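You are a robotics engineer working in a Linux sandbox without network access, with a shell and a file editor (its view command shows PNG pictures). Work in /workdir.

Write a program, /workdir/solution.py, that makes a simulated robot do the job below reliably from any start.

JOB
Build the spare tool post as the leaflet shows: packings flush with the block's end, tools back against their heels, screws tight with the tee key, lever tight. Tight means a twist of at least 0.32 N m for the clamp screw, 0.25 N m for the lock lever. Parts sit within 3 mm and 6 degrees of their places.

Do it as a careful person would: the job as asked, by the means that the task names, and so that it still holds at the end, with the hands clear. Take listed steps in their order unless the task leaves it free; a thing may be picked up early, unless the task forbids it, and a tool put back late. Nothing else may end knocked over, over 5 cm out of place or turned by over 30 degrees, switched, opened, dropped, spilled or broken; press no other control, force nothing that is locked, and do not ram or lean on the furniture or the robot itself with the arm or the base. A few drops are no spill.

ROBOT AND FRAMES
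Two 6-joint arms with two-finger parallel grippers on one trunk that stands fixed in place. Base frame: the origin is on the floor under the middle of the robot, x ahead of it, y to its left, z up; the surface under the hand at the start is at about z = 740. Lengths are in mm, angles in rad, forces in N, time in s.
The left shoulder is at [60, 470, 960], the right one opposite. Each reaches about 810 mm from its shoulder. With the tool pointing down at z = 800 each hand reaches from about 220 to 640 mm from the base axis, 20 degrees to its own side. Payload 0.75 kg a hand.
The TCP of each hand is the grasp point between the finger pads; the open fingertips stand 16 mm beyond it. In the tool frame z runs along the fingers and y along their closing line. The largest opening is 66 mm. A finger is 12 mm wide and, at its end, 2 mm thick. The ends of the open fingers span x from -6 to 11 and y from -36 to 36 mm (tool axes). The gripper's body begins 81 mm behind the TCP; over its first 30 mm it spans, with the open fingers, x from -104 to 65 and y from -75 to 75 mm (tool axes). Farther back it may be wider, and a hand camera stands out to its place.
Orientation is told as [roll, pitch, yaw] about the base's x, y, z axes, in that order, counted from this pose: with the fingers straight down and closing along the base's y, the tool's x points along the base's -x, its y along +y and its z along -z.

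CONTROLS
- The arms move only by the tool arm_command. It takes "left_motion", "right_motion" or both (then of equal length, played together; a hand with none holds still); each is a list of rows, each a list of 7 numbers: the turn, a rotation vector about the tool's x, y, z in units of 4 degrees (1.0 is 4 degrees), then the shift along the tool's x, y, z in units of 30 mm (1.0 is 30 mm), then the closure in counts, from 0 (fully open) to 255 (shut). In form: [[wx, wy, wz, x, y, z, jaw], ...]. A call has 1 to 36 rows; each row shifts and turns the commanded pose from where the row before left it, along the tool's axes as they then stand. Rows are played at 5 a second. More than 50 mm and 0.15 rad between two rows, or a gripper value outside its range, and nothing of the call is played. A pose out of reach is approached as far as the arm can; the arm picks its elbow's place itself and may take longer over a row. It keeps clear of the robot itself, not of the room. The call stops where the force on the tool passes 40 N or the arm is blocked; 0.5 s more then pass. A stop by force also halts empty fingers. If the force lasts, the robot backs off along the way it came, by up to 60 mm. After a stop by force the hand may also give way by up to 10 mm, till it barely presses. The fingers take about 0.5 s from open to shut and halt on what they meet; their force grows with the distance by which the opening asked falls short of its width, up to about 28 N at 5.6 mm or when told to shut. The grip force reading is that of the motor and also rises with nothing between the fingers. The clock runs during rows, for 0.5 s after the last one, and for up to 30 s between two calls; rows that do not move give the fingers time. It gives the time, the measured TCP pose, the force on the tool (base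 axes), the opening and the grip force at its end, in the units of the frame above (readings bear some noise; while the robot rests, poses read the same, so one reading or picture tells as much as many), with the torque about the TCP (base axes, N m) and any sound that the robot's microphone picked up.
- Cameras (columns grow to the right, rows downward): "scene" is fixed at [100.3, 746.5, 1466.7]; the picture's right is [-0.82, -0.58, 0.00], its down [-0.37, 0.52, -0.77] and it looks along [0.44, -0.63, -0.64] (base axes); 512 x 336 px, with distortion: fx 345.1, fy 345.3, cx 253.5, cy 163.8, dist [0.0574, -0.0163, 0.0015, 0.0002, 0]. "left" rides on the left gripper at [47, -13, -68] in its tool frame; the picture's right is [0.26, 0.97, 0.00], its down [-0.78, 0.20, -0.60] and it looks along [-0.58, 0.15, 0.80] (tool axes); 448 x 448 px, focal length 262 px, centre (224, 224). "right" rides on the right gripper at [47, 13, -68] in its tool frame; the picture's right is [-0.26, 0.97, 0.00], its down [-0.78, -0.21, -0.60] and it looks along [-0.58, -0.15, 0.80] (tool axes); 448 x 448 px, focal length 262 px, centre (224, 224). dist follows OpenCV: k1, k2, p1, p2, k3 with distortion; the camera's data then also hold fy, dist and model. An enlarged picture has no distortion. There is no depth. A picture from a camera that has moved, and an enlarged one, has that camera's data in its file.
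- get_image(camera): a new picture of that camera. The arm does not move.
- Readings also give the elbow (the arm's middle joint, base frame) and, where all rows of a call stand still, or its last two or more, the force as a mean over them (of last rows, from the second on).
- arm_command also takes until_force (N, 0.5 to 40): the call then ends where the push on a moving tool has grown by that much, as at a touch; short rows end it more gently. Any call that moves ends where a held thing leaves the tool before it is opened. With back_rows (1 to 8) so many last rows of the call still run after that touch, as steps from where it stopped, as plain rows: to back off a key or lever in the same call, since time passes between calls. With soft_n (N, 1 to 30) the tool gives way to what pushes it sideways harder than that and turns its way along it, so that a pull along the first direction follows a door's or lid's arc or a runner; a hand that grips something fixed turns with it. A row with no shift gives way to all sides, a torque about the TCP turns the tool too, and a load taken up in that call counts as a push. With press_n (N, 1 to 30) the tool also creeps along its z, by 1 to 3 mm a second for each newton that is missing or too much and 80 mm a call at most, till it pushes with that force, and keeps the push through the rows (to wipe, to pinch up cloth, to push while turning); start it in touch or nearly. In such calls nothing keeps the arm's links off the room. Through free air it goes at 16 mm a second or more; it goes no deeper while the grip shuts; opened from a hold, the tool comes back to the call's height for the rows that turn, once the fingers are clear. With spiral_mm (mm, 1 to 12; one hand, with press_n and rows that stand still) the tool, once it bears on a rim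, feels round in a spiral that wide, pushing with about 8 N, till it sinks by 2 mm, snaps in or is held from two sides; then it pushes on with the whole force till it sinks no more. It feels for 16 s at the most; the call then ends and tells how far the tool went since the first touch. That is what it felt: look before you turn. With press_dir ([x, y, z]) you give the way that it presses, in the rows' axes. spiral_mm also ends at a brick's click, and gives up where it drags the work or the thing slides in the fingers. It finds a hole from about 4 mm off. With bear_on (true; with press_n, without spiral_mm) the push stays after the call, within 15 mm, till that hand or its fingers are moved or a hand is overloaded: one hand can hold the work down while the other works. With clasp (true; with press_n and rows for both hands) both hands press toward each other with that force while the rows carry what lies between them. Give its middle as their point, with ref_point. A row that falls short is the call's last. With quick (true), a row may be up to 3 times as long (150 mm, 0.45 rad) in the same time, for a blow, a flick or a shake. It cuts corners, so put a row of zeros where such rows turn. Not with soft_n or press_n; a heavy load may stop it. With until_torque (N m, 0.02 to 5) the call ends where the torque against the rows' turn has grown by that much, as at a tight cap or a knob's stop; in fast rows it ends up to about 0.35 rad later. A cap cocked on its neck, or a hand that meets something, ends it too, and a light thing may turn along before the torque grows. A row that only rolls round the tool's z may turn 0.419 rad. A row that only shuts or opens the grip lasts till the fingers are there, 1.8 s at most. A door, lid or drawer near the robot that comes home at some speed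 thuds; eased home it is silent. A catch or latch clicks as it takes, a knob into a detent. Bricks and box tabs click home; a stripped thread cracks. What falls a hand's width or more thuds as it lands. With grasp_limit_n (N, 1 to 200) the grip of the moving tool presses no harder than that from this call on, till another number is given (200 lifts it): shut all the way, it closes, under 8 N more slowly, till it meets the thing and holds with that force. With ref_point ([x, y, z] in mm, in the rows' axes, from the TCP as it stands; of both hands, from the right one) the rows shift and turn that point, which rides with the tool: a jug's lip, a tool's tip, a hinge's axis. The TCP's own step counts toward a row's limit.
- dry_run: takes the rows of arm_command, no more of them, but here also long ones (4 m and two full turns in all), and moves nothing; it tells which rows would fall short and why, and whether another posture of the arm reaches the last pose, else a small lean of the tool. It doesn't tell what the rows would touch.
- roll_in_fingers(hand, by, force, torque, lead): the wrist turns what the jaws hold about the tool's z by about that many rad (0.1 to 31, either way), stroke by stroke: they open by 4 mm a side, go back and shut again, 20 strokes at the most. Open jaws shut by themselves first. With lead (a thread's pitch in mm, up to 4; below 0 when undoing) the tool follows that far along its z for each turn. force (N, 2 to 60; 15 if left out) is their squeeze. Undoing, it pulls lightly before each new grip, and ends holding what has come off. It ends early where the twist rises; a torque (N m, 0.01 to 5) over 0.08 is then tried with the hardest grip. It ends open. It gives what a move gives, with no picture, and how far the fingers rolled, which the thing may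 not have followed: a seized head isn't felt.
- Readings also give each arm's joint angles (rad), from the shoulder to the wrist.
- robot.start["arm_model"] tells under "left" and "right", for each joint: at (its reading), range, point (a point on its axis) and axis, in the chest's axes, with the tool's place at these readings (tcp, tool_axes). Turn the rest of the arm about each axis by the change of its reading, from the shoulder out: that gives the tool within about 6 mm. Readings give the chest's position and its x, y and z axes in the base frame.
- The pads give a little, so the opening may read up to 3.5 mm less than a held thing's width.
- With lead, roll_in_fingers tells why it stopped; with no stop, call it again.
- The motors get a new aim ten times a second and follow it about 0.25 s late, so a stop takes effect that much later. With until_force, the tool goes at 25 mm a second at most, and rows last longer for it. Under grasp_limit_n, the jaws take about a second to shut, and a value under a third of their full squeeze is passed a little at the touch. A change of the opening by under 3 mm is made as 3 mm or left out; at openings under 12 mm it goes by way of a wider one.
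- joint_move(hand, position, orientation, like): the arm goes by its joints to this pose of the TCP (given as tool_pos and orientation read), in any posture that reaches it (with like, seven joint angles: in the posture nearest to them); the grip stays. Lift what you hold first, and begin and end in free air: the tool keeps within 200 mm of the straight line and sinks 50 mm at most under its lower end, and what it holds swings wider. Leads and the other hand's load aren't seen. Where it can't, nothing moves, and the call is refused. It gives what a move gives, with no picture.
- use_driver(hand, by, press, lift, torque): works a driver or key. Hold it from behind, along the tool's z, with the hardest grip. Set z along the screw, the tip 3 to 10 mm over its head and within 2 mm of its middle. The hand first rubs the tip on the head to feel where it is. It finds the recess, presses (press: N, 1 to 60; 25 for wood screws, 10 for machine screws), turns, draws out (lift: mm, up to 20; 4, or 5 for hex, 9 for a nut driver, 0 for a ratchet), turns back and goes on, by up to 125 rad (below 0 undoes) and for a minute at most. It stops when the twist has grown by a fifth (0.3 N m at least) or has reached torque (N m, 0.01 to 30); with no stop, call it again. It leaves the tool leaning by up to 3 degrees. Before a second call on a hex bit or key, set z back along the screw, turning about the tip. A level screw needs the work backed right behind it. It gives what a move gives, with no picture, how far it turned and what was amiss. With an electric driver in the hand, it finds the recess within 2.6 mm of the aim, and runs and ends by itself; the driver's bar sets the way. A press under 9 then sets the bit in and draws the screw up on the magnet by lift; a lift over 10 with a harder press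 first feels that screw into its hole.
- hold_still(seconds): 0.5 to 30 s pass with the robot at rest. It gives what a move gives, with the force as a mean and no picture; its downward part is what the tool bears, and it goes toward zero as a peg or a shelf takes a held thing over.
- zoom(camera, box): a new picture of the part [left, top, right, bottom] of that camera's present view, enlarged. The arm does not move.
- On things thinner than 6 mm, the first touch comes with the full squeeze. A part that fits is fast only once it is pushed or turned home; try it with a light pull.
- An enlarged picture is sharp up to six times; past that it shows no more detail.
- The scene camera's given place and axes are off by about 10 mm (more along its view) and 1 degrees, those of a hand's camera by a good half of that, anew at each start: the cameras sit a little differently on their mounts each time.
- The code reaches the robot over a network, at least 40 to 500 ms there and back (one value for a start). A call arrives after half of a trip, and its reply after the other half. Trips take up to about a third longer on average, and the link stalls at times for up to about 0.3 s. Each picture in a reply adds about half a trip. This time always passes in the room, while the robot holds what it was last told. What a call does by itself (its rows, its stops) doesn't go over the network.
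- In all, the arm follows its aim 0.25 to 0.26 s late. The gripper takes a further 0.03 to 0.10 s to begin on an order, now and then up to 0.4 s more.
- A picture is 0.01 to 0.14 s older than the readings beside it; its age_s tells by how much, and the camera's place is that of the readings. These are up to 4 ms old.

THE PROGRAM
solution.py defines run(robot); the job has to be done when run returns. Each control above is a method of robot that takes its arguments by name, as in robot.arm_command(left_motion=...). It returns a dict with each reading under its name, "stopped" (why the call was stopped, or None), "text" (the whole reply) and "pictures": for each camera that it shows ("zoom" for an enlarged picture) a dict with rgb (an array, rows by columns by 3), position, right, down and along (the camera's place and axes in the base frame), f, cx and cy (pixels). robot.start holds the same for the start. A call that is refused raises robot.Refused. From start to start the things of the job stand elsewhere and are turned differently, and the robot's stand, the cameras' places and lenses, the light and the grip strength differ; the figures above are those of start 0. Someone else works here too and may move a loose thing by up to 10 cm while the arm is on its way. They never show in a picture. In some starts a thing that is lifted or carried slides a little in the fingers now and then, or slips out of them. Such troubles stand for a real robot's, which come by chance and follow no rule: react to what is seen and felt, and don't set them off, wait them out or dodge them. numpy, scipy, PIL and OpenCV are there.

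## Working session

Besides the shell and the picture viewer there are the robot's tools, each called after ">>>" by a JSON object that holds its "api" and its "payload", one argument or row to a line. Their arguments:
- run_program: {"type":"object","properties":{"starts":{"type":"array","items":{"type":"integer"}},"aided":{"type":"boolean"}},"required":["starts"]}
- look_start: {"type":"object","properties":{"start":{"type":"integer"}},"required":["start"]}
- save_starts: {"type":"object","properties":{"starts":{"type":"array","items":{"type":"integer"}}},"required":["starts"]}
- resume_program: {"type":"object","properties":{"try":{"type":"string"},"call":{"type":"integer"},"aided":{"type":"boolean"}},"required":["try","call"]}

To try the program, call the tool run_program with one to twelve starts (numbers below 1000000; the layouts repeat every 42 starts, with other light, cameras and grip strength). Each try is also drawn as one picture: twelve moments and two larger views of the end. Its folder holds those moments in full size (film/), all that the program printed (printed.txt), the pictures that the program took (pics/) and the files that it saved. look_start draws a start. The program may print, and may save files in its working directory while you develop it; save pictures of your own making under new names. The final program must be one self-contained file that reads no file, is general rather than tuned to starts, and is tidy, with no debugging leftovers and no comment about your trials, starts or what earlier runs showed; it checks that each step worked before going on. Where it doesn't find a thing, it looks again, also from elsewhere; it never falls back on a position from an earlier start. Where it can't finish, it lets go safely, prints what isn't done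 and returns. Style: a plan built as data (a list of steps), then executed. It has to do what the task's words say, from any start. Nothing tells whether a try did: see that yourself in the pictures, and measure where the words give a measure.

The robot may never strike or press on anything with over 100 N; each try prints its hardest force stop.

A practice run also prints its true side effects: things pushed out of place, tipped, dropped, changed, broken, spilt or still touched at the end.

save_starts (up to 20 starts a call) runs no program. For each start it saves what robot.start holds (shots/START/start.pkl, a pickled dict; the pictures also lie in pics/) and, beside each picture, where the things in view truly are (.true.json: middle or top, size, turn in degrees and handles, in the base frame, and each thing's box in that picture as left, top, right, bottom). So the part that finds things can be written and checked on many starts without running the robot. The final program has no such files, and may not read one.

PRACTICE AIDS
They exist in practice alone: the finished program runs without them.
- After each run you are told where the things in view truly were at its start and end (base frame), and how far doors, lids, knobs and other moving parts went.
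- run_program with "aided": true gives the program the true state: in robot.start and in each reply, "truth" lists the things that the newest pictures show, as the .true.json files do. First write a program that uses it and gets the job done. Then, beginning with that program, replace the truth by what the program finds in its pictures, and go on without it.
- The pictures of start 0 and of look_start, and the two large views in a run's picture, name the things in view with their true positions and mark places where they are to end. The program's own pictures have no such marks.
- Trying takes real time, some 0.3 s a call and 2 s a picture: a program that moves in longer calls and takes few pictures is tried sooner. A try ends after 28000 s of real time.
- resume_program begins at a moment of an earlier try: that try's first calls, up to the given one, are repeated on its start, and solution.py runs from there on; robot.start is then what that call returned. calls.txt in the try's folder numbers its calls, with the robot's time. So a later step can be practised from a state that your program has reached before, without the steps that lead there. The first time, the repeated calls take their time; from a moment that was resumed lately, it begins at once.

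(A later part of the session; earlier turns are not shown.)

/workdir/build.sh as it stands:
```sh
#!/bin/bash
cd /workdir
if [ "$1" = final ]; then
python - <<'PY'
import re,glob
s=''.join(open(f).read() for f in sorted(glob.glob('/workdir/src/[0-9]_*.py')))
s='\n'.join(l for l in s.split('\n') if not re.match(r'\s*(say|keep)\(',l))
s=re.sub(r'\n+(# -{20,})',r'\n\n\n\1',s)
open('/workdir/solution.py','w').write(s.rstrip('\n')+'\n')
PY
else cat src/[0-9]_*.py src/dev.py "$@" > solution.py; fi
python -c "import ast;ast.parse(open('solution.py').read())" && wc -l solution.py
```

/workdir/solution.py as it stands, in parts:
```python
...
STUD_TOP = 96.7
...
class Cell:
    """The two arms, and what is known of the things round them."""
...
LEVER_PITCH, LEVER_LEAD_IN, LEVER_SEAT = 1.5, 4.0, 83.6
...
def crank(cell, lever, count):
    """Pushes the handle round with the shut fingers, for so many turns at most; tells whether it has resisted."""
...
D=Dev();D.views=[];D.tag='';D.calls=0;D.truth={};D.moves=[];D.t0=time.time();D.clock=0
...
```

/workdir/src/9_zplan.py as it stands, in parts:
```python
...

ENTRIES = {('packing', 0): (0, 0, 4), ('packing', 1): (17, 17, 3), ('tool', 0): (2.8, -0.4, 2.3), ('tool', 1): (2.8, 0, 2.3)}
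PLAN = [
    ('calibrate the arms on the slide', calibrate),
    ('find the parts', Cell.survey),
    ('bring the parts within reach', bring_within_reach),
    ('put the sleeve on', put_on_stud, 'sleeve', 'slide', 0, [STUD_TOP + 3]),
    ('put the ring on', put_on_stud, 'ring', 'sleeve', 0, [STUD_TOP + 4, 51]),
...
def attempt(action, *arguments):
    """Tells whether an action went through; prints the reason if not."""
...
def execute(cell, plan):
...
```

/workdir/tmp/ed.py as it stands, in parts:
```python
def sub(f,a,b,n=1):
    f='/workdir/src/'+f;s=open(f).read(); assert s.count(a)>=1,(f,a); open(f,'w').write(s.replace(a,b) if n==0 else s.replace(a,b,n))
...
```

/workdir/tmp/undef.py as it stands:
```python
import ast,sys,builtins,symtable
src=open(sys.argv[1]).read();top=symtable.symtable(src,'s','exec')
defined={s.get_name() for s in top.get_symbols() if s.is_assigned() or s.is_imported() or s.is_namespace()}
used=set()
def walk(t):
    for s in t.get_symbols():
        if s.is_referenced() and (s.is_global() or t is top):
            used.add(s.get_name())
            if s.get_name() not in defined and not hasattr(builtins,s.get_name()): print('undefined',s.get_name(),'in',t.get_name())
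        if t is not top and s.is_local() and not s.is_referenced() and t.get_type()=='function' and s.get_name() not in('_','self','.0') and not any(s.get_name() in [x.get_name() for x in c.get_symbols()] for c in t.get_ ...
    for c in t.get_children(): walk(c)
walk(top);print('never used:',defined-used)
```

```bash
cd /workdir && cat src/6_cell.py src/7_grasp.py
```

```text
# ---------------------------------------------------------------- the work cell

SURVEY_SPOTS = [(-160, 420), (0, 430), (150, 380), (130, 170), (-10, 220), (-160, 220), (-150, 30)]


@dataclass(eq=False)
class Thing:
    kind: str
    pose: np.ndarray
    mounted: bool = False
    in_hand: np.ndarray = field(default_factory=lambda: np.eye(4))

    @property
    def shape(self):
        return SHAPES[self.kind]

    @property
    def middle(self):
        return apply(self.pose, self.shape.middle)


class Cell:
    """The two arms, and what is known of the things round them."""

    def __init__(self, robot):
        self.fallen = set()
        self.arms = left, right = [Arm(robot, side, self.fallen) for side in SIDES]
        left.twin, right.twin = right, left
        self.slide, self.table, self.margins, self.key_yaw = None, None, None, None
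        self.things, self.sightings = [], []
        self.fitted, self.sockets = {}, {}

    @property
    def block(self):
        return self.all('block')[0]

    def move(self, thing, T):
        """Notes a thing's new pose.  What is fitted into the block goes with the block."""
        if thing.kind == 'block':
            for part in self.fitted.values():
                if part.kind != 'lever':
                    part.pose = T @ inv(thing.pose) @ part.pose
        thing.pose = T

    def unfit(self, thing):
        thing.mounted, self.fitted = False, {place: t for place, t in self.fitted.items() if t is not thing}

    def on_stud(self, thing):
        return length((thing.pose - self.slide.pose)[:2, 3]) < 10

    def standing(self, *but):
        """All the things that are in no hand."""
        return [t for t in self.things if t not in but and all(t is not arm.held for arm in self.arms)]

    def obstacles(self, *but):
        return np.concatenate([apply(t.pose, t.shape.skin[0]) for t in self.standing(*but)] + [np.zeros((1, 3))])

    def view(self, arm, points=None, margin=1.25):
        view, other = arm.view(points, margin), arm.twin
        view.hands = view.blockers + [(gripper_shape(round(other.opening)), other.pose)]
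        return self.aimed(view, None)

    def aimed(self, view, thing):
        """The view, with whatever is mounted or held as blockers of the sight on this thing."""
        view.blockers = view.hands + [(t.shape, t.pose) for t in self.standing(thing) if t.mounted]
        view.blockers += [(a.held.shape, a.pose @ a.held.in_hand) for a in self.arms if a.held not in (None, thing)]
        return view

    # ---- moving about

    def home(self, arm):
        return pose(tool_axes(0.15 * SIDES[arm.side]), shoulder(arm.side) + [300, 50 * SIDES[arm.side], 60])

    def apart(self, arm, q):
        """The gap between the hands and forearms, with this arm at the joint angles q."""
        mine, theirs = arm.balls(q), arm.twin.balls(arm.twin.q)
        return (length(mine[:, None, :3] - theirs[:, :3]) - mine[:, 3:] - theirs[:, 3]).min()

    def free_way(self, arm, goal):
        """Joint readings from here to the goal, over whatever stands in between; None if there are none."""
        points, opening, other = self.obstacles(), max(arm.opening, OPEN * (1 - arm.jaw / 255)), arm.twin
        if other.held:
            points = np.concatenate([points, apply(other.pose, gripper_shape(round(other.opening)).skin[0]),
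                                     apply(other.pose @ other.held.in_hand, other.held.shape.skin[0])])

        def gap_at(q):
            T = arm.true_pose(q)
            return min(arm.clearance(T, opening, points), trunk_gap(T))

        first, last = (gap_at(q) - 2 for q in (arm.q, goal))
        for wanted, rise in itertools.product((22, 12, 6), (0, 40, 80, 130, 190, 260)):
            floor = min(forward(arm.side, q)[2, 3] for q in (arm.q, goal))
            tops = [q - np.eye(6)[1] * max(0, floor + rise - forward(arm.side, q)[2, 3]) / abs(leverage(arm.side, q)[1])
                    for q in (arm.q, goal)]
            way = joint_line(arm.side, arm.q, *tops, goal)
            if all(gap_at(q) > min(wanted, first + 2 * k, last + 2 * (len(way) - 1 - k)) for k, q in enumerate(way)):
                return way

    def open_jaw(self, arm, opening):
        """Sets an empty hand's opening for its next move, after drawing back to where there is room for it."""
        points = self.obstacles()
        back = next((b for b in range(0, 80, 20) if room(gripper_shape(round(opening)), arm.pose @ at(z=-b), points) > 8), 80)
        if back:
            arm.glide(arm.pose @ at(z=-back), step=10)
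        arm.set_jaw(opening)

    def travel(self, arm, T, opening=OPEN, right_of_way=True):
        """Goes to a pose through free air; with the right of way, the other arm makes room if it has to."""
        if not arm.held:
            self.open_jaw(arm, opening)
        if arm.jolted:
            arm.resync()
        for retreats_left in reversed(range(3)):
            for back in (0, 30, 60):
                if way := self.free_way(arm, arm.joints(T @ at(z=-back))):
                    way += [arm.joints(T @ at(z=-b)) for b in range(back - 15, -1, -15)]
                    if right_of_way:
                        self.make_room(arm, way)
                    return arm.arrive(way)
            retreat = at(z=30) @ arm.pose if arm.held else arm.pose @ at(z=-35)
            before, after = (arm.clearance(U, arm.opening, self.obstacles()) for U in (arm.pose, retreat))
            if not retreats_left or arm.leeway(retreat) < -0.03 or after < min(before, 8):
                raise Trouble(f'the {arm.side} arm has no free way')
            arm.glide(retreat, step=10)

    def make_room(self, arm, way):
        """Sends the other arm home if this way leads too close to it."""
        other, gaps = arm.twin, [self.apart(arm, q) for q in way]
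        close = gaps[-1] < 20 or min(gaps) < min(20, self.apart(arm, arm.q) - 3)
        if close and length(gap(other.pose, self.home(other))[3:]) > 30:
            self.travel(other, self.home(other), right_of_way=False)

    # ---- calibration

    def find_fingers(self, arm):
        """Measures where the camera sits from the fingers in its pictures."""
        arm.wake(pose(tool_axes(0.2 * SIDES[arm.side], 0.9), shoulder(arm.side) + [370, 110 * SIDES[arm.side], 140]))
        for aside in ([0], (-10, 0, 10), (-14, -5, 5, 14)):
            view = arm.view()
            view.camera, view.blockers, outline = arm.lens, [], finger_outline(arm.opening)
            shifts = [at(*arm.lens[:3, :3] @ shift) for shift in itertools.product(aside, aside, range(-21, 22, 3))]
            starts = [view.slid(outline, view.slid(outline, T, 60), 20) for T in shifts]
            fit = max((refine(outline, T, belief(0.5, 5), [view], pivot=arm.lens[:3, 3]) for T in starts),
                      key=lambda f: f.score)
            if fit.score > 0.68:
                arm.lens = inv(fit.pose) @ arm.lens
                return
            arm.glide(arm.pose @ ry(-0.25))
        raise Trouble(f'the {arm.side} camera does not show its fingers')

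    def find_slide(self, arm):
        """Looks for the green plate of the slide and returns the picture's best fit."""
        for x, y in ((480, 0), (480, 130), (480, -130), (600, 0), (380, 0)):
            T = arm.looking(np.array([x, y, TABLE]), 370, arm.azimuth((x, y)) / 2, 0.15)
            if arm.leeway(T) < 0:
                continue
            self.travel(arm, T)
            view, shape, fits = arm.view(), SHAPES['slide'], []
            for dx, dy in itertools.product((-70, 70), (-80, 20, 120)):
                start = view.slid(shape, at(x + dx, y + dy, TABLE + SLIDE_HEIGHT), 60, level=True)
                start = view.slid(shape, start, 16, level=True)
                fits.append(refine(shape, start, belief(4, 20), [view]))
            fit = max(fits, key=lambda f: f.score * min(f.points, 100))
            if fit.score > 0.55 and fit.points > 60:
                return view, fit
        raise Trouble('the slide is not found')

    def note_slide(self, view, fit):
        """Adds a sighting of the slide, and solves for its place and the errors of both arms."""
        spread = np.linalg.inv(fit.information + belief(20, 100)) + np.linalg.inv(belief(0.05, 0.25))
        weight = np.linalg.cholesky(np.linalg.inv(spread)).T
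        self.sightings.append((view.arm, view.q, view.arm.lens @ inv(view.camera) @ fit.pose, weight))
        spreads = np.array([1.5 * DEG] * 6 + [0.3 * DEG] * 2 + [0.25 * DEG] * 3 + [1.0] * 3)

        def residuals(x):
            errors = dict(zip(self.arms, x[4:].reshape(2, -1) * spreads))
            slide = at(x[0], x[1], TABLE + SLIDE_HEIGHT + x[2]) @ rz(x[3] * DEG)
            seen = [w @ gap(arm.true_pose(q, errors[arm]) @ T, slide) for arm, q, T, w in self.sightings]
            return np.concatenate(seen + [[x[2] / 0.3, x[3] / 10], x[4:]])

        x = np.concatenate([fit.pose[:2, 3], [0, 0]] + [arm.errors / spreads for arm in self.arms])
        x = least_squares(residuals, x, loss='soft_l1', f_scale=2.0, max_nfev=12).x
        for arm, errors in zip(self.arms, x[4:].reshape(2, -1) * spreads):
            arm.errors = errors
        if self.slide is None:
            self.slide = Thing('slide', np.eye(4), mounted=True)
            self.things.append(self.slide)
        self.slide.pose = at(x[0], x[1], TABLE + SLIDE_HEIGHT + x[2]) @ rz(x[3] * DEG)

    def calibrate(self, arm):
        self.note_slide(*self.find_slide(arm))
        shape, centre = self.slide.shape, apply(self.slide.pose, (0, -20, 15))
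        for swing, tilt, roll, distance in ((0, 10, 0, 270), (-35, 15, 0, 260), (0, 0, -50, 270), (0, 0, 50, 270),
                                            (40, 15, 0, 260), (25, 35, 0, 230), (0, 45, 0, 300), (-25, 35, 0, 230),
                                            (0, 20, 0, 210)):
            poses = [arm.looking(centre, distance, arm.azimuth(centre) + swing * DEG, (tilt + more) * DEG, roll * DEG)
                     for more in (0, 10, 20)]
            poses = [T for T in poses if arm.leeway(T) > 0.05 and T[2, 3] > TABLE + 150]
            if poses:
                self.travel(arm, poses[0])
                view = self.aimed(self.view(arm, apply(self.slide.pose, shape.corners), 1.1), self.slide)
                start = view.slid(shape, self.slide.pose, 40)
                fit = refine(shape, start, belief(2, 8), [view])
                if fit.score > 0.5:
                    self.note_slide(view, fit)
        if sum(sighting[0] is arm for sighting in self.sightings) < 4:
            raise Trouble(f'the {arm.side} arm could not be calibrated')
        self.travel(arm, self.home(arm))

    # ---- finding things

    def look_from_above(self, arm, spot, distance, swing=0.0, least_tilt=0):
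        """Brings the camera over a spot, as steeply as the arm and the things round it allow."""
        for farther, tilt in itertools.product((0, 50, 100), range(least_tilt, 70, 10)):
            T = arm.looking(spot, distance + farther, arm.azimuth(spot) + swing, tilt * DEG, pixel=(0, -0.42))
            if arm.leeway(T) > 0.05 and arm.clearance(T, OPEN, self.obstacles()) > 20:
                self.travel(arm, T)
                return True
        return False

    def survey(self, shift=(0, 0), swing=0.0):
        """Pictures the whole table and finds all the loose things anew."""
        stud, views = self.slide.pose[:3, 3], []
        for arm in self.arms:
            for x, y in np.add(SURVEY_SPOTS, shift):
                if self.look_from_above(arm, stud + [x, -y * SIDES[arm.side], -SLIDE_HEIGHT], 310, swing):
                    views.append(self.view(arm))
            self.travel(arm, self.home(arm))
        chart = Chart(views, stud[:2] + [-260, -620], stud[:2] + [450, 620], self.fallen)
        margins = CELL * cv2.distanceTransform(np.pad(chart.table, 1), cv2.DIST_L2, 3)[1:-1, 1:-1]
        self.table, self.margins = chart.places[margins > 30][::40], margins[margins > 30][::40]
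        self.things = [t for t in self.things if t.mounted or t not in self.standing()]
        for kind in LIES:
            for _ in range(COUNTS.get(kind, 1) + 3):
                if len(self.all(kind)) == COUNTS.get(kind, 1) or (found := chart.pick_out(kind))[0] < 0.95:
                    break
                thing = Thing(kind, found[1])
                real = found[0] > 1.5 or kind == 'leaflet' or self.inspect(thing)
                chart.strike(kind, thing.pose if real else found[1], real)
                if real:
                    self.things.append(thing)

    def nearest_arm(self, point):
        """The arm that is nearest to a point, by preference one with an empty hand."""
        return min(self.arms, key=lambda arm: length(point - shoulder(arm.side)) + 300 * bool(arm.held))

    def all(self, kind):
        return [t for t in self.things if t.kind == kind]

    def inspect(self, thing):
        """Looks closely from two sides; tells whether the thing is there or close by, and corrects its pose."""
        T, reach = thing.pose, thing.shape.radius + 14
        for swings in ((-0.6, 0.6, 0), (0.9, 0.2, -0.3), (-0.9, -0.2, 0.3)):
            centre, views = apply(T, thing.shape.middle), []
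            nearest, least_tilt = self.nearest_arm(centre), 15 * (thing.kind == 'packing')
            for arm in nearest, nearest.twin:
                for swing in swings:
                    if len(views) < 2 and self.look_from_above(arm, centre, 150 + 1.3 * reach, swing, least_tilt):
                        views.append(self.view(arm, centre + reach * circle(8), 1.0))
                if views:
                    break
            else:
                return False
            chart = Chart(views, centre[:2] - reach - 10, centre[:2] + reach + 10, self.fallen)
            for other in self.all(thing.kind):
                if other is not thing:
                    chart.strike(other.kind, other.pose)
            looks, T = chart.confirm(thing.kind, T)
            say('   look', thing.kind, round(looks, 2), P(T))
            if looks < 0.75 or looks > 1.12 and length(apply(T, thing.shape.middle) - centre) < 14:
                break
        thing.pose = T if looks > 1 else thing.pose
        return looks > 1


def room(shape, T, points, floor=True):
    """The gap that a shape at T leaves to the table and to the points."""
    corners = apply(T, shape.corners)
    near = ((points > corners.min(0) - 25) & (points < corners.max(0) + 25)).all(1)
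    return shape.distance(apply(inv(T), points[near])).min(initial=min(25, corners[:, 2].min() - TABLE) if floor else 25)


def joint_line(side, *corners):
    """Joint angles on straight lines between the corners, in steps that make a row."""
    way = []
    for a, b in zip(corners, corners[1:]):
        speed = jacobian(side, (a + b) / 2) @ (b - a)
        n = int(np.ceil(max(length(speed[3:]) / 28, length(speed[:3]) / 0.11, abs(b - a).max() / 0.13)))
        way += [a + (b - a) * k / n for k in range(1, n + 1)]
    return way or [corners[-1]]



# ---------------------------------------------------------------- grasps, and how to get a thing from here to there

def flipped(poses, height):
    return poses + [T @ at(z=height) @ rx(np.pi) for T in poses]


SYMMETRIES = {'sleeve': flipped(turns(24), 48), 'ring': flipped(turns(1), 8), 'collar': flipped(turns(24), 28),
              'washer': flipped(turns(24), 5), 'screw': turns(36), 'key': turns(2), 'block': turns(2)}

# Where a kind of thing may be pinched: the pose of the pinch (closing along its y), its width, and its cost.
PINCHES = {
    'sleeve': [(at(z=34), 18, 0)],
    'ring': [(T @ at(z=z), 54, z - 5) for T in turns(24)[:12] for z in (5, 7)],
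    'block': [(at(z=36), 56, 0.3), (rz(QUARTER) @ at(z=32), 52, 0)],
    'packing': [(at(-35, 0, z), 12, 0) for z in (7, 10)] + [(at(x, 0, z), 12, z - 3) for x in (0, 33) for z in (3, 4, 5, 5.5, 6)]
               + [(at(-35.5, 0, 12.5) @ rz(QUARTER), 7, 2)],
    'tool': [(at(x, 0, z), 12, abs(x) / 60) for x, z in ((-40.5, 10.5), (0, 7), (32, 7))]
            + [(at(z=6) @ rx(k * QUARTER) @ at(x, 0, 1.5), 12, 1) for k in (1, 2, 3) for x in (-30, 20)],
    'screw': [(at(z=26), 13, 0)],
    'collar': [(at(z=19), 24, 0)],
    'washer': [(at(z=z), 28, z - 2.5) for z in (2.5, 3.5, 4.5)],
    'lever': [(T @ at(z=z), 30, 0) for T in turns(24)[:12] for z in (8, 19)]
             + [(HANDLE @ at(x) @ rx(a), 8.8, 12 + 8 * np.sin(a)) for x in (20, 40) for a in np.arange(12) * 15 * DEG],
    'key': [(at(z=98), 14, 0)] + [(T @ at(z=z), 6, 0) for T in turns(6)[:3] for z in (20, 50)]
           + [(T @ at(20, y, 97.7) @ rx(QUARTER), 16.5, 2) for T in turns(2) for y in (-3, 3)],
}
DEPTHS = {'key': 7, 'lever': 6}
RESTS = {'lever': (0, 1, 2), 'packing': (0, 1, 2), 'washer': [1]}
STOPOVERS = {'block': (1, 2), 'tool': [1], 'packing': [7]}
SPARE, WIDE, LOOK = 10.0, 42.0, 45.0
LIFT = at(z=22), at(z=45)


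@functools.lru_cache(None)
def grasps(kind):
    """Tool poses in the thing's frame, with their widths and costs."""
    skin, found = SHAPES[kind].skin[0], []
    for (pinch, width, cost), flip, k in itertools.product(PINCHES[kind], turns(2), range(48)):
        G = pinch @ flip @ ry(k * np.pi / 24) @ at(z=DEPTHS.get(kind, 2)) @ at(*-TIP)
        gaps = (gripper_shape(width + 2).distance(apply(inv(G @ at(z=-back)), skin[::2])).min() for back in (0, 20))
        if G[2, 2] < (0.2 if kind in ('sleeve', 'ring', 'collar', 'washer', 'key') else 0.85) and all(gap > 0 for gap in gaps):
            found.append((G, width, cost))
    return [np.array(column) for column in zip(*found)]


def strain(arm, way):
    """How awkward a run of tool poses is for an arm, which is least exact when stretched; infinite if it cannot."""
    way = np.array(way)
    costs, downward = np.full(way.shape[1:-2], np.inf), (way[..., 2, 2] < -0.3).all(0)
    if downward.any():
        T = way[:, downward].reshape(-1, 4, 4)
        leeway, q = arm.leeway(T).reshape(len(way), -1), inverse(arm.side, T).reshape(len(way), -1, 6)
        stretch = (1.3 / q[..., 2]) ** 4 + 30 * np.maximum(q[..., 1] - 1.02, 0)
        cost = np.where(leeway > 0.03, (0.3 / (abs(leeway) + 0.1)) ** 2 + stretch, np.inf)
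        costs[downward] = np.where(np.ptp(q, axis=0).max(1) < 2.8, cost.max(0), np.inf)
    return costs


def overreach(arm, kind, tools):
    """How much nearer a thing must come before the shoulder can lift it, for one tool pose or many."""
    hand, load = (length((tools @ at(*point))[..., :2, 3] - shoulder(arm.side)[:2]) for point in (-100 * Z, TIP))
    moment = ARM_WEIGHT * hand + WEIGHTS.get(kind, 0) * load
    return (moment > 1.05 * LIFTING_MOMENT) * (moment - LIFTING_MOMENT) / (ARM_WEIGHT + WEIGHTS.get(kind, 0))


def skewed(tools, skew):
    """Tool poses turned about the vertical through their tips.  A light thing that is pinched so turns to fit."""
    turned = rz(skew) @ tools @ at(*TIP)
    turned[..., 3] = (tools @ at(*TIP))[..., 3]
    return turned @ at(*-TIP)


def opening_for(width, skew=0.0):
    return np.minimum(OPEN, width / np.cos(skew) + SPARE + 16 * abs(np.tan(skew)))


class Stance:
    """All the ways to hold a thing at one pose and through the motions in way: costs by arm, symmetry and grasp."""

    def __init__(self, cell, thing, T, way=LIFT, symmetries=None, skew=0.0, riders=()):
        self.cell, self.thing, self.way, self.skew, self.riders = cell, thing, way, skew, riders
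        G, self.widths, costs = grasps(thing.kind)
        self.places = T @ np.array(symmetries or SYMMETRIES.get(thing.kind, turns(1)))
        self.tools, self.openings = skewed(self.places[:, None] @ G, skew), opening_for(self.widths, skew)
        lowest = (self.tools[..., 2, :3] @ gripper_shape(0).corners.T).min(2) + self.tools[..., 2, 3]
        lowest -= abs(self.tools[..., 2, 1]) * self.openings / 2
        above = lowest - min(TABLE, apply(T, thing.shape.corners)[:, 2].min()) > 0.7
        self.costs = np.full((2, *above.shape), np.inf)
        for cost, arm in zip(self.costs, cell.arms):
            tools = self.tools[above]
            moved = [tools, tools @ at(z=-LOOK)] + [motion @ tools for motion in way]
            cost[above] = strain(arm, moved) + (costs + 0 * above)[above] / 2
            cost[above] += (way is LIFT) * overreach(arm, thing.kind, tools) / 6
        self.checked = set()

    def check(self, a, g):
        """Charges the best way with this arm and grasp for its closeness to other things, if that is not done yet."""
        s = self.costs[a, :, g].argmin()
        if (a, s, g) in self.checked:
            return True
        self.checked.add((a, s, g))
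        T, points = self.tools[s, g], self.cell.obstacles(self.thing, *self.riders)
        loose = self.openings[g]
        poses = [(loose, T @ at(z=-back)) for back in (0, 15, 30)] + [(max(loose, WIDE), T @ at(z=-LOOK))]
        poses += [(self.widths[g], motion @ T) for motion in self.way]
        free = min(room(gripper_shape(round(opening)), U, points, floor=False) for opening, U in poses)
        self.costs[a, s, g] += 6 / (free + 0.5) if free > 0.8 else np.inf
        return False

    def verified(self):
        """The checked cost of each arm and grasp."""
        for a, g in np.argwhere(self.costs.min(1) < np.inf):
            while self.costs[a, :, g].min() < np.inf and not self.check(a, g):
                pass
        return self.costs.min(1)

    def choice(self, a, g):
        return self.places[self.costs[a, :, g].argmin()]

    def is_possible(self, extra=0.0):
        """Checks the cheapest ways, with these extra costs, until one stands."""
        while (total := self.costs.min(1) + extra).min() < np.inf:
            if self.check(*np.unravel_index(total.argmin(), total.shape)):
                return True
        return False

    def best(self, extra=0.0):
        """The cheapest arm and grasp."""
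        if not self.is_possible(extra):
            raise Unreachable(f'no hand can get at the {self.thing.kind}')
        return np.unravel_index((self.costs.min(1) + extra).argmin(), self.costs[:, 0].shape)


def free_spots(cell, thing):
    """Places on the table with room for a thing: one that suits each arm, and three that both reach."""
    corners = apply(LIES[thing.kind][0], thing.shape.corners)
    free = KDTree(cell.obstacles(thing)[:, :2]).query(cell.table[:, :2])[0] - length(corners[:, :2]).max()
    reach, spots = np.array([length(cell.table - shoulder(side)) for side in SIDES]), []
    cramped = 5 * np.maximum(60 - free, 0) + 5 * np.maximum(90 - cell.margins, 0) + 2000 * (free < 12)
    for cost in (*abs(reach - 420), *[reach.max(0)] * 3):
        taken = np.any([length(cell.table - spot) < 100 for spot in spots], 0)
        spots.append(cell.table[(cost + cramped + 500 * taken).argmin()])
    return spots


def resting_poses(cell, thing, lies=None):
    """Poses at which a thing may be set down."""
    lies = lies or [LIES[thing.kind][k] for k in RESTS.get(thing.kind, [0])]
    return [at(*spot) @ T @ lie for spot in free_spots(cell, thing) for lie in lies
            for T in turns(1 if is_round(thing.kind) and lean(lie) < 0.1 else 12)]


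def cheapest_chain(start, goals, stops, limit):
    """The first leg of the cheapest way to a goal, by up to three stops: arm, grasp and the stance to reach."""
    stances = goals + stops
    best = np.array([stance.costs.min(1) for stance in stances])
    while True:
        to_go = [np.where(np.arange(len(stances)) < len(goals), 0, np.inf)]
        for _ in range(3):
            holding = (best + to_go[-1][:, None, None]).min(0)
            to_go.append(np.where(to_go[0] == 0, 0, (best + holding).min((1, 2)) + 8))
        here, chain = start, []
        for remaining in to_go[::-1]:
            sums = here.costs.min(1) + best + remaining[:, None, None]
            if sums.min() > limit:
                return None
            k, a, g = np.unravel_index(sums.argmin(), sums.shape)
            chain.append((here, stances[k], a, g))
            here = stances[k]
            if k < len(goals):
                break
        if all([stance.check(a, g) for *ends, a, g in chain for stance in ends]):
            _, end, a, g = chain[0]
            return a, g, end
        for _, stance, *_ in chain:
            best[stances.index(stance)] = stance.costs.min(1)


def plan_transfer(cell, thing, goals):
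    """How to begin taking a thing to one of the goals: its stance, the arm, the grasp and the stance to reach.

    A thing that has to be pinched far askew is first set down somewhere else.
    """
    start = Stance(cell, thing, thing.pose)
    if leg := cheapest_chain(start, goals, [], 12):
        return start, *leg
    stops = [Stance(cell, thing, T) for T in resting_poses(cell, thing)]
    if thing.kind in cell.fallen and thing.kind in STOPOVERS:
        lies = [resting(thing.kind, pose(thing.pose)), *[LIES[thing.kind][k] for k in STOPOVERS[thing.kind]]]
        for T in resting_poses(cell, thing, lies):
            stops.append(Stance(cell, thing, T))
            stops[-1].costs += 6
    for skew in (0, 14, -14, 28, -28, 42, -42, 56, -56, 70, -70):
        start = Stance(cell, thing, thing.pose, skew=skew * DEG) if skew else start
        ends = (goals, stops) if abs(skew) < 30 else (stops, [])
        if leg := cheapest_chain(start, *ends, 45 + 30 * (thing.kind in cell.fallen)):
            return start, *leg
    raise Trouble(f'there is no way to take the {thing.kind} to its place')
```

```bash
cd /workdir && python - <<'E'
import sys; sys.path.insert(0,'tmp')
from ed import sub
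sub('9_zplan.py',"('tool', 1): (2.8, 0, 2.3)}","('tool', 1): (2.8, 0.3, 2.3)}")
E
cat > exp/lever.py <<'E'
def experiment(robot):
    D.cap=900
    c=Cell(robot)
    execute(c, PLAN[:2])
    for k in range(3):
        if attempt(start_thread, c, 'lever', 0, c.slide, STUD_TOP * Z, LEVER_LEAD_IN, 1.3): break
        attempt(recover,c,True)
    lever=c.fitted['lever',0]
    crank(c,lever,1.0)
E
./build.sh exp/lever.py && python tmp/undef.py solution.py | grep -v ^unused
```

```text
2763 solution.py
never used: {'run', 'seen', 'tighten', 'os', 'resume', 'sys', 'put_in_screw', 'shots'}
```

>>> {"api": "run_program", "payload": {
  "starts": [29,68,66,63,45,50],
  "aided": true
}}

```text
start 29: the program ran to its end; ended at 252 s after 113 calls; force stops 0; side effects: none; picture: runs/066_start29/film.png
truly, at the start (base frame, mm): bronze pivot sleeve middle [610.0, 179.0, 764.0], turned 23.0 degrees; seating ring middle [348.0, 90.0, 744.0], turned -5.0 degrees; slotted tool block middle [435.0, 265.0, 761.0], turned 4.0 degrees; heeled packing middle [353.0, 392.0, 762.0], turned -147.0 degrees; green lathe tool middle [523.0, 429.0, 746.0], turned 66.0 degrees; heeled packing middle [441.0, 373.0, 748.0], turned -175.0 degrees; green lathe tool middle [656.0, 381.0, 746.0], turned 126.0 degrees; tall post collar middle [383.0, -361.0, 754.0], turned -8.0 degrees; brass thrust washer middle [563.0, -193.0, 762.0], turned -95.0 degrees; clamp screw middle [431.0, -97.0, 745.0], turned 152.0 degrees; clamp screw middle [506.0, -101.0, 745.0], turned 36.0 degrees; clamp screw middle [302.0, -217.0, 745.0], turned -162.0 degrees; clamp screw middle [432.0, -365.0, 745.0], turned 178.0 degrees; lock lever middle [647.0, -155.0, 751.0], turned 91.0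 degrees; screw block middle [400.0, -230.0, 751.0], turned -90.0 degrees; red tee key middle [546.0, -302.0, 799.0], turned -89.0 degrees
truly, at the end (base frame, mm): bronze pivot sleeve middle [610.0, 179.0, 764.0], turned 23.0 degrees; seating ring middle [348.0, 90.0, 744.0], turned -5.0 degrees; slotted tool block middle [435.0, 265.0, 761.0], turned 4.0 degrees; heeled packing middle [353.0, 392.0, 762.0], turned -147.0 degrees; green lathe tool middle [523.0, 429.0, 746.0], turned 66.0 degrees; heeled packing middle [441.0, 373.0, 748.0], turned -175.0 degrees; green lathe tool middle [656.0, 381.0, 746.0], turned 126.0 degrees; tall post collar middle [383.0, -361.0, 754.0], turned -8.0 degrees; brass thrust washer middle [563.0, -193.0, 762.0], turned -95.0 degrees; clamp screw middle [302.0, -217.0, 745.0], turned -162.0 degrees; clamp screw middle [432.0, -365.0, 745.0], turned 178.0 degrees; lock lever middle [529.0, 61.0, 906.0], turned -136.0 degrees; washer peg middle [563.0, -193.0, 752.0], turned -95.0 degrees; screw block middle [400.0, -230.0, 751.0], turned -90.0 degrees; red tee key middle [546.0, -302.0, 799.0], turned -89.0 degrees; tool post leaflet middle [829.0, 113.0, 873.0], turned -89.0 degrees
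The tool post is built.

start 68: the program ran to its end; ended at 371 s after 173 calls; force stops 0; side effects: none; picture: runs/066_start68/film.png
truly, at the start (base frame, mm): bronze pivot sleeve middle [513.0, 74.0, 764.0], turned 24.0 degrees; seating ring middle [276.0, 23.0, 744.0], turned 135.0 degrees; slotted tool block middle [308.0, 243.0, 761.0], turned 79.0 degrees; heeled packing middle [261.0, 524.0, 748.0], turned -24.0 degrees; green lathe tool middle [520.0, 405.0, 746.0], turned 123.0 degrees; heeled packing middle [228.0, 357.0, 748.0], turned 175.0 degrees; green lathe tool middle [505.0, 269.0, 746.0], turned -113.0 degrees; tall post collar middle [427.0, 259.0, 754.0], turned -63.0 degrees; brass thrust washer middle [395.0, -221.0, 762.0], turned -89.0 degrees; clamp screw middle [241.0, -60.0, 745.0], turned 94.0 degrees; clamp screw middle [296.0, -202.0, 745.0], turned 92.0 degrees; clamp screw middle [354.0, -336.0, 745.0], turned -62.0 degrees; lock lever middle [485.0, -132.0, 751.0], turned 52.0 degrees; screw block middle [333.0, -204.0, 751.0], turned -88.0 degrees; washer peg middle [395.0, -221.0, 752.0], turned -89.0 degrees; packing rest middle [300.0, 410.0, 747.0], turned -90.0 degrees
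truly, at the end (base frame, mm): bronze pivot sleeve middle [513.0, 74.0, 764.0], turned 24.0 degrees; seating ring middle [276.0, 23.0, 744.0], turned 135.0 degrees; slotted tool block middle [308.0, 243.0, 761.0], turned 79.0 degrees; heeled packing middle [261.0, 524.0, 748.0], turned -24.0 degrees; green lathe tool middle [520.0, 405.0, 746.0], turned 123.0 degrees; heeled packing middle [228.0, 357.0, 748.0], turned 175.0 degrees; green lathe tool middle [505.0, 269.0, 746.0], turned -113.0 degrees; tall post collar middle [427.0, 259.0, 754.0], turned -63.0 degrees; brass thrust washer middle [395.0, -221.0, 762.0], turned -89.0 degrees; lock lever middle [432.0, 65.0, 906.0], turned -124.0 degrees; tool post leaflet middle [723.0, -5.0, 873.0], turned -101.0 degrees; screw block middle [333.0, -204.0, 751.0], turned -88.0 degrees; washer peg middle [395.0, -221.0, 752.0], turned -89.0 degrees; packing rest middle [300.0, 410.0, 747.0], turned -90.0 degrees
The tool post is built.

start 66: the program ran to its end; ended at 618 s after 327 calls; force stops 2, the hardest at 40 N; side effects: none; picture: runs/066_start66/film.png
truly, at the start (base frame, mm): bronze pivot sleeve middle [365.0, 33.0, 764.0], turned -125.0 degrees; seating ring middle [475.0, 532.0, 744.0], turned -106.0 degrees; slotted tool block middle [420.0, 246.0, 761.0], turned -126.0 degrees; heeled packing middle [392.0, 505.0, 748.0], turned -49.0 degrees; green lathe tool middle [648.0, 434.0, 746.0], turned 123.0 degrees; heeled packing middle [350.0, 378.0, 758.0], turned 78.0 degrees; green lathe tool middle [568.0, 362.0, 746.0], turned 89.0 degrees; tall post collar middle [344.0, -35.0, 754.0], turned 61.0 degrees; brass thrust washer middle [604.0, -209.0, 762.0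], turned -108.0 degrees; clamp screw middle [512.0, -155.0, 745.0], turned -80.0 degrees; clamp screw middle [341.0, -147.0, 745.0], turned -74.0 degrees; clamp screw middle [357.0, -250.0, 745.0], turned -171.0 degrees; clamp screw middle [413.0, -318.0, 745.0], turned 6.0 degrees; lock lever middle [660.0, -119.0, 751.0], turned -28.0 degrees; screw block middle [434.0, -226.0, 751.0], turned -89.0 degrees; packing rest middle [393.0, 373.0, 747.0], turned -95.0 degrees
truly, at the end (base frame, mm): bronze pivot sleeve middle [365.0, 33.0, 764.0], turned -125.0 degrees; seating ring middle [475.0, 532.0, 744.0], turned -106.0 degrees; slotted tool block middle [420.0, 246.0, 761.0], turned -126.0 degrees; heeled packing middle [392.0, 505.0, 748.0], turned -49.0 degrees; green lathe tool middle [648.0, 434.0, 746.0], turned 123.0 degrees; heeled packing middle [350.0, 378.0, 758.0], turned 78.0 degrees; green lathe tool middle [568.0, 362.0, 746.0], turned 89.0 degrees; tall post collar middle [344.0, -35.0, 754.0], turned 61.0 degrees; brass thrust washer middle [604.0, -209.0, 762.0], turned -108.0 degrees; clamp screw middle [512.0, -155.0, 745.0], turned -80.0 degrees; clamp screw middle [357.0, -250.0, 745.0], turned -171.0 degrees; clamp screw middle [413.0, -318.0, 745.0], turned 6.0 degrees; lock lever middle [537.0, 80.0, 908.0], turned -91.0 degrees; red tee key middle [515.0, -351.0, 799.0], turned -75.0 degrees; packing rest middle [393.0, 373.0, 747.0], turned -95.0 degrees; key block middle [515.0, -351.0, 757.0], turned -75.0 degrees
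The tool post is built.
the lever does not go onto its thread
the lever does not go onto its thread
the right arm was stopped: stopped in row 8 (right hand): the force on the tool passed its limit at 40 N (the readings are from after the stop); the commanded pose is now the measured one
the left arm was stopped: stopped in row 10 (left hand): the force on the tool passed its limit at 40 N (the readings are from after the stop); the commanded pose is now the measured one

start 63: the program ran to its end; ended at 316 s after 117 calls; force stops 0; side effects: none; picture: runs/066_start63/film.png
truly, at the start (base frame, mm): bronze pivot sleeve middle [308.0, 35.0, 764.0], turned 6.0 degrees; seating ring middle [400.0, 502.0, 744.0], turned 144.0 degrees; slotted tool block middle [313.0, 178.0, 761.0], turned -76.0 degrees; heeled packing middle [265.0, 410.0, 748.0], turned -177.0 degrees; green lathe tool middle [466.0, 335.0, 746.0], turned -114.0 degrees; heeled packing middle [314.0, 265.0, 762.0], turned 103.0 degrees; green lathe tool middle [535.0, 192.0, 746.0], turned -94.0 degrees; tall post collar middle [462.0, 140.0, 754.0], turned -111.0 degrees; brass thrust washer middle [455.0, -260.0, 762.0], turned -114.0 degrees; clamp screw middle [306.0, -47.0, 745.0], turned -13.0 degrees; clamp screw middle [265.0, -226.0, 745.0], turned -133.0 degrees; clamp screw middle [411.0, -341.0, 745.0], turned -123.0 degrees; clamp screw middle [365.0, -421.0, 745.0], turned -129.0 degrees; lock lever middle [550.0, -285.0, 751.0], turned 156.0 degrees; screw block middle [350.0, -280.0, 751.0], turned -90.0 degrees; washer peg middle [455.0, -260.0, 752.0], turned -114.0 degrees
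truly, at the end (base frame, mm): bronze pivot sleeve middle [308.0, 35.0, 764.0], turned 6.0 degrees; seating ring middle [400.0, 502.0, 744.0], turned 144.0 degrees; slotted tool block middle [313.0, 178.0, 761.0], turned -76.0 degrees; heeled packing middle [265.0, 410.0, 748.0], turned -177.0 degrees; green lathe tool middle [466.0, 335.0, 746.0], turned -114.0 degrees; heeled packing middle [314.0, 265.0, 762.0], turned 103.0 degrees; green lathe tool middle [535.0, 192.0, 746.0], turned -94.0 degrees; tall post collar middle [462.0, 140.0, 754.0], turned -111.0 degrees; brass thrust washer middle [455.0, -260.0, 762.0], turned -114.0 degrees; clamp screw middle [306.0, -47.0, 745.0], turned -13.0 degrees; clamp screw middle [265.0, -226.0, 745.0], turned -133.0 degrees; clamp screw middle [411.0, -341.0, 745.0], turned -123.0 degrees; clamp screw middle [365.0, -421.0, 745.0], turned -129.0 degrees; lock lever middle [478.0, 10.0, 906.0], turned -137.0 degrees; tool post leaflet middle [753.0, -63.0, 873.0], turned -99.0 degrees; screw block middle [350.0, -280.0, 751.0], turned -90.0 degrees
The tool post is built.

start 45: the program ran to its end; ended at 365 s after 153 calls; force stops 0; side effects: none; picture: runs/066_start45/film.png
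truly, at the start (base frame, mm): bronze pivot sleeve middle [526.0, 402.0, 764.0], turned -176.0 degrees; seating ring middle [406.0, 340.0, 744.0], turned -102.0 degrees; slotted tool block middle [500.0, 279.0, 761.0], turned 165.0 degrees; heeled packing middle [424.0, 574.0, 748.0], turned -17.0 degrees; green lathe tool middle [601.0, 488.0, 746.0], turned 94.0 degrees; heeled packing middle [427.0, 461.0, 761.0], turned -58.0 degrees; green lathe tool middle [622.0, 432.0, 746.0], turned -110.0 degrees; tall post collar middle [363.0, 90.0, 754.0], turned 147.0 degrees; brass thrust washer middle [508.0, -73.0, 762.0], turned -66.0 degrees; clamp screw middle [443.0, -57.0, 745.0], turned 9.0 degrees; clamp screw middle [322.0, -161.0, 745.0], turned -92.0 degrees; clamp screw middle [332.0, -103.0, 745.0], turned -50.0 degrees; clamp screw middle [376.0, -313.0, 745.0], turned -149.0 degrees; lock lever middle [616.0, -155.0, 751.0], turned 10.0 degrees; screw block middle [400.0, -180.0, 751.0], turned -90.0 degrees; washer peg middle [508.0, -73.0, 752.0], turned -66.0 degrees
truly, at the end (base frame, mm): bronze pivot sleeve middle [526.0, 402.0, 764.0], turned -176.0 degrees; seating ring middle [406.0, 340.0, 744.0], turned -102.0 degrees; slotted tool block middle [500.0, 279.0, 761.0], turned 165.0 degrees; heeled packing middle [424.0, 574.0, 748.0], turned -17.0 degrees; green lathe tool middle [601.0, 488.0, 746.0], turned 94.0 degrees; heeled packing middle [427.0, 461.0, 761.0], turned -58.0 degrees; green lathe tool middle [622.0, 432.0, 746.0], turned -110.0 degrees; tall post collar middle [363.0, 90.0, 754.0], turned 147.0 degrees; brass thrust washer middle [508.0, -73.0, 762.0], turned -66.0 degrees; clamp screw middle [443.0, -57.0, 745.0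], turned 9.0 degrees; clamp screw middle [322.0, -161.0, 745.0], turned -92.0 degrees; clamp screw middle [332.0, -103.0, 745.0], turned -50.0 degrees; clamp screw middle [376.0, -313.0, 745.0], turned -149.0 degrees; lock lever middle [487.0, 143.0, 906.0], turned 61.0 degrees; washer peg middle [508.0, -73.0, 752.0], turned -66.0 degrees; tool post leaflet middle [712.0, 134.0, 873.0], turned -98.0 degrees
The tool post is built.

start 50: the program ran to its end; ended at 283 s after 117 calls; force stops 0; side effects: none; picture: runs/066_start50/film.png
truly, at the start (base frame, mm): bronze pivot sleeve middle [515.0, 498.0, 764.0], turned -117.0 degrees; seating ring middle [365.0, 283.0, 744.0], turned 5.0 degrees; slotted tool block middle [493.0, 220.0, 761.0], turned 13.0 degrees; heeled packing middle [311.0, 443.0, 751.0], turned 87.0 degrees; green lathe tool middle [665.0, 449.0, 746.0], turned -114.0 degrees; heeled packing middle [436.0, 424.0, 748.0], turned -125.0 degrees; green lathe tool middle [519.0, 373.0, 746.0], turned -125.0 degrees; tall post collar middle [585.0, -189.0, 754.0], turned 145.0 degrees; brass thrust washer middle [517.0, -221.0, 762.0], turned -81.0 degrees; clamp screw middle [424.0, -122.0, 745.0], turned 58.0 degrees; clamp screw middle [270.0, -137.0, 745.0], turned -157.0 degrees; clamp screw middle [287.0, -239.0, 745.0], turned -177.0 degrees; clamp screw middle [271.0, -187.0, 745.0], turned 176.0 degrees; lock lever middle [681.0, -151.0, 751.0], turned 127.0 degrees; screw block middle [350.0, -230.0, 751.0], turned -90.0 degrees; packing rest middle [302.0, 401.0, 747.0], turned -94.0 degrees
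truly, at the end (base frame, mm): bronze pivot sleeve middle [515.0, 498.0, 764.0], turned -117.0 degrees; seating ring middle [365.0, 283.0, 744.0], turned 5.0 degrees; slotted tool block middle [493.0, 220.0, 761.0], turned 13.0 degrees; heeled packing middle [311.0, 443.0, 751.0], turned 87.0 degrees; green lathe tool middle [665.0, 449.0, 746.0], turned -114.0 degrees; heeled packing middle [436.0, 424.0, 748.0], turned -125.0 degrees; green lathe tool middle [519.0, 373.0, 746.0], turned -125.0 degrees; tall post collar middle [585.0, -189.0, 754.0], turned 145.0 degrees; brass thrust washer middle [517.0, -221.0, 762.0], turned -81.0 degrees; lock lever middle [483.0, 67.0, 906.0], turned -119.0 degrees; tool post leaflet middle [728.0, 160.0, 873.0], turned -92.0 degrees; screw block middle [350.0, -230.0, 751.0], turned -90.0 degrees; washer peg middle [517.0, -221.0, 752.0], turned -81.0 degrees; red tee key middle [556.0, -321.0, 799.0], turned -65.0 degrees; packing rest middle [302.0, 401.0, 747.0], turned -94.0 degrees
The tool post is built.
```

```bash
cd /workdir; for s in 29 68 63 45 50; do echo == $s; grep -E "take|over| in |started|crank|TROUB" runs/066_start$s/log.txt | grep -v "      crank" | cut -c1-200; done
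```

```text
== 29
  84   189s   take lever right skew 0 moved (rot [ 0.29 -0.66  0.89] mm [ 2.33  0.04 -0.05]) opening 29.1 of 30.0 tilt 39 score 0.62
  89   202s    over [0.06 0.04 1.32] [  0.58   0.62 -16.16]
  99   218s    in (rot [-0.92  0.31 -1.44] mm [ 0.22 -0.37 -4.95])
 104   225s    started (rot [  0.49   0.71 -21.04] mm [-0.07 -0.55 -4.51]) ([532.0, 66.0, 908.0], -123.0, 0)
 113   252s    cranked [-0.3 0.6 91.5 | -0.4 1.4 -47.0] ([529.0, 61.0, 906.0], -136.0, 0)
== 68
  90   218s   take lever right skew 0 moved (rot [-0.29 -0.36  0.04] mm [ 1.07 -0.13  1.09]) opening 29.2 of 30.0 tilt 24 score 0.59
  94   229s    over [-3.29  0.04  0.31] [  0.16   2.38 -13.43]
  99   236s    over [ 1.33 -1.33 -0.28] [-1.17  1.7   0.58]
 107   249s    in (rot [ 0.36  0.8  -0.4 ] mm [-1.89  0.23 -2.92])
 112   256s    over [0.2  0.12 0.96] [-1.15  0.48 -0.95]
 126   280s    in (rot [ 0.3  -0.07  0.75] mm [-1.42  0.8  -2.89])
 130   284s    over [-0.95 -0.21 -0.2 ] [-2.05 -0.01 -1.67]
 137   296s    in (rot [-0.11 -0.02 -1.39] mm [-1.64  1.15 -2.83])
 141   301s    over [-0.21 -0.06 -0.55] [-1.25  0.14 -1.11]
 147   311s    in (rot [ 0.2   0.49 -0.85] mm [-1.49  0.12 -2.96])
 152   318s    over [-0.22 -0.43  0.09] [-0.97  0.02 -1.36]
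 159   330s    in (rot [0.47 0.31 0.82] mm [-0.99  0.12 -3.02])
 165   342s    started (rot [  0.07   0.91 -36.39] mm [-0.17  0.29 -4.54]) ([436.0, 73.0, 908.0], -105.0, 0)
 173   370s    cranked [0.1 0.1 90.2 | -0.2 -0.2 -35.4] ([432.0, 65.0, 906.0], -124.0, 0)
== 63
  86   233s   take lever right skew 0 moved (rot [ 0.74  0.16 -0.57] mm [0.28 0.48 0.49]) opening 29.1 of 30.0 tilt 25 score 0.60
  91   248s    over [-0.17  0.81  0.84] [ -0.14   1.05 -16.06]
 102   270s    in (rot [-0.66 -0.19 -1.55] mm [ 0.   -0.03 -3.7 ])
 108   283s    started (rot [ -0.73   0.01 -33.46] mm [-0.1  -0.07 -3.54]) ([482.0, 15.0, 908.0], -123.0, 0)
 117   314s    cranked [-0.3 0.7 90.5 | -0.5 0.8 -49.1] ([478.0, 10.0, 906.0], -137.0, 0)
== 45
 101   234s   take lever right skew 0 moved (rot [-0.47 -0.67 -0.07] mm [-0.63 -0.38 -1.1 ]) opening 29.2 of 30.0 tilt 23 score 0.59
 121   286s   take lever left skew 0 moved (rot [ 0.25 -0.61 -0.3 ] mm [ 2.51 -1.76 -0.81]) opening 29.0 of 30.0 tilt 25 score 0.66
 125   299s    over [-2.64 -0.53 -0.74] [ -0.25  -2.25 -12.39]
 137   319s    in (rot [ 2.3   1.18 -1.6 ] mm [-0.5   0.6  -4.68])
 143   330s    started (rot [ -0.33   0.24 -50.76] mm [-0.2  -0.29 -4.34]) ([484.0, 134.0, 908.0], 82.0, 0)
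 153   364s    cranked [-0.3 0.2 91.2 | -0.3 -0.2 152.1] ([487.0, 143.0, 906.0], 61.0, 0)
== 50
  90   219s   take lever right skew 0 moved (rot [ 0.96 -0.2   0.32] mm [ 2.15  1.58 -0.  ]) opening 29.4 of 30.0 tilt 47 score 0.66
  95   233s    over [-0.72 -0.3  -0.1 ] [  0.28  -0.22 -13.2 ]
 104   248s    in (rot [-0.81 -0.31 -1.23] mm [-0.57 -0.38 -4.57])
 109   255s    started (rot [ -0.24   0.24 -24.06] mm [-0.18 -0.42 -4.05]) ([486.0, 74.0, 908.0], -103.0, 0)
 117   282s    cranked [-0.3 0.4 90.6 | -0.6 0.3 -28.9] ([483.0, 67.0, 906.0], -119.0, 0)
```

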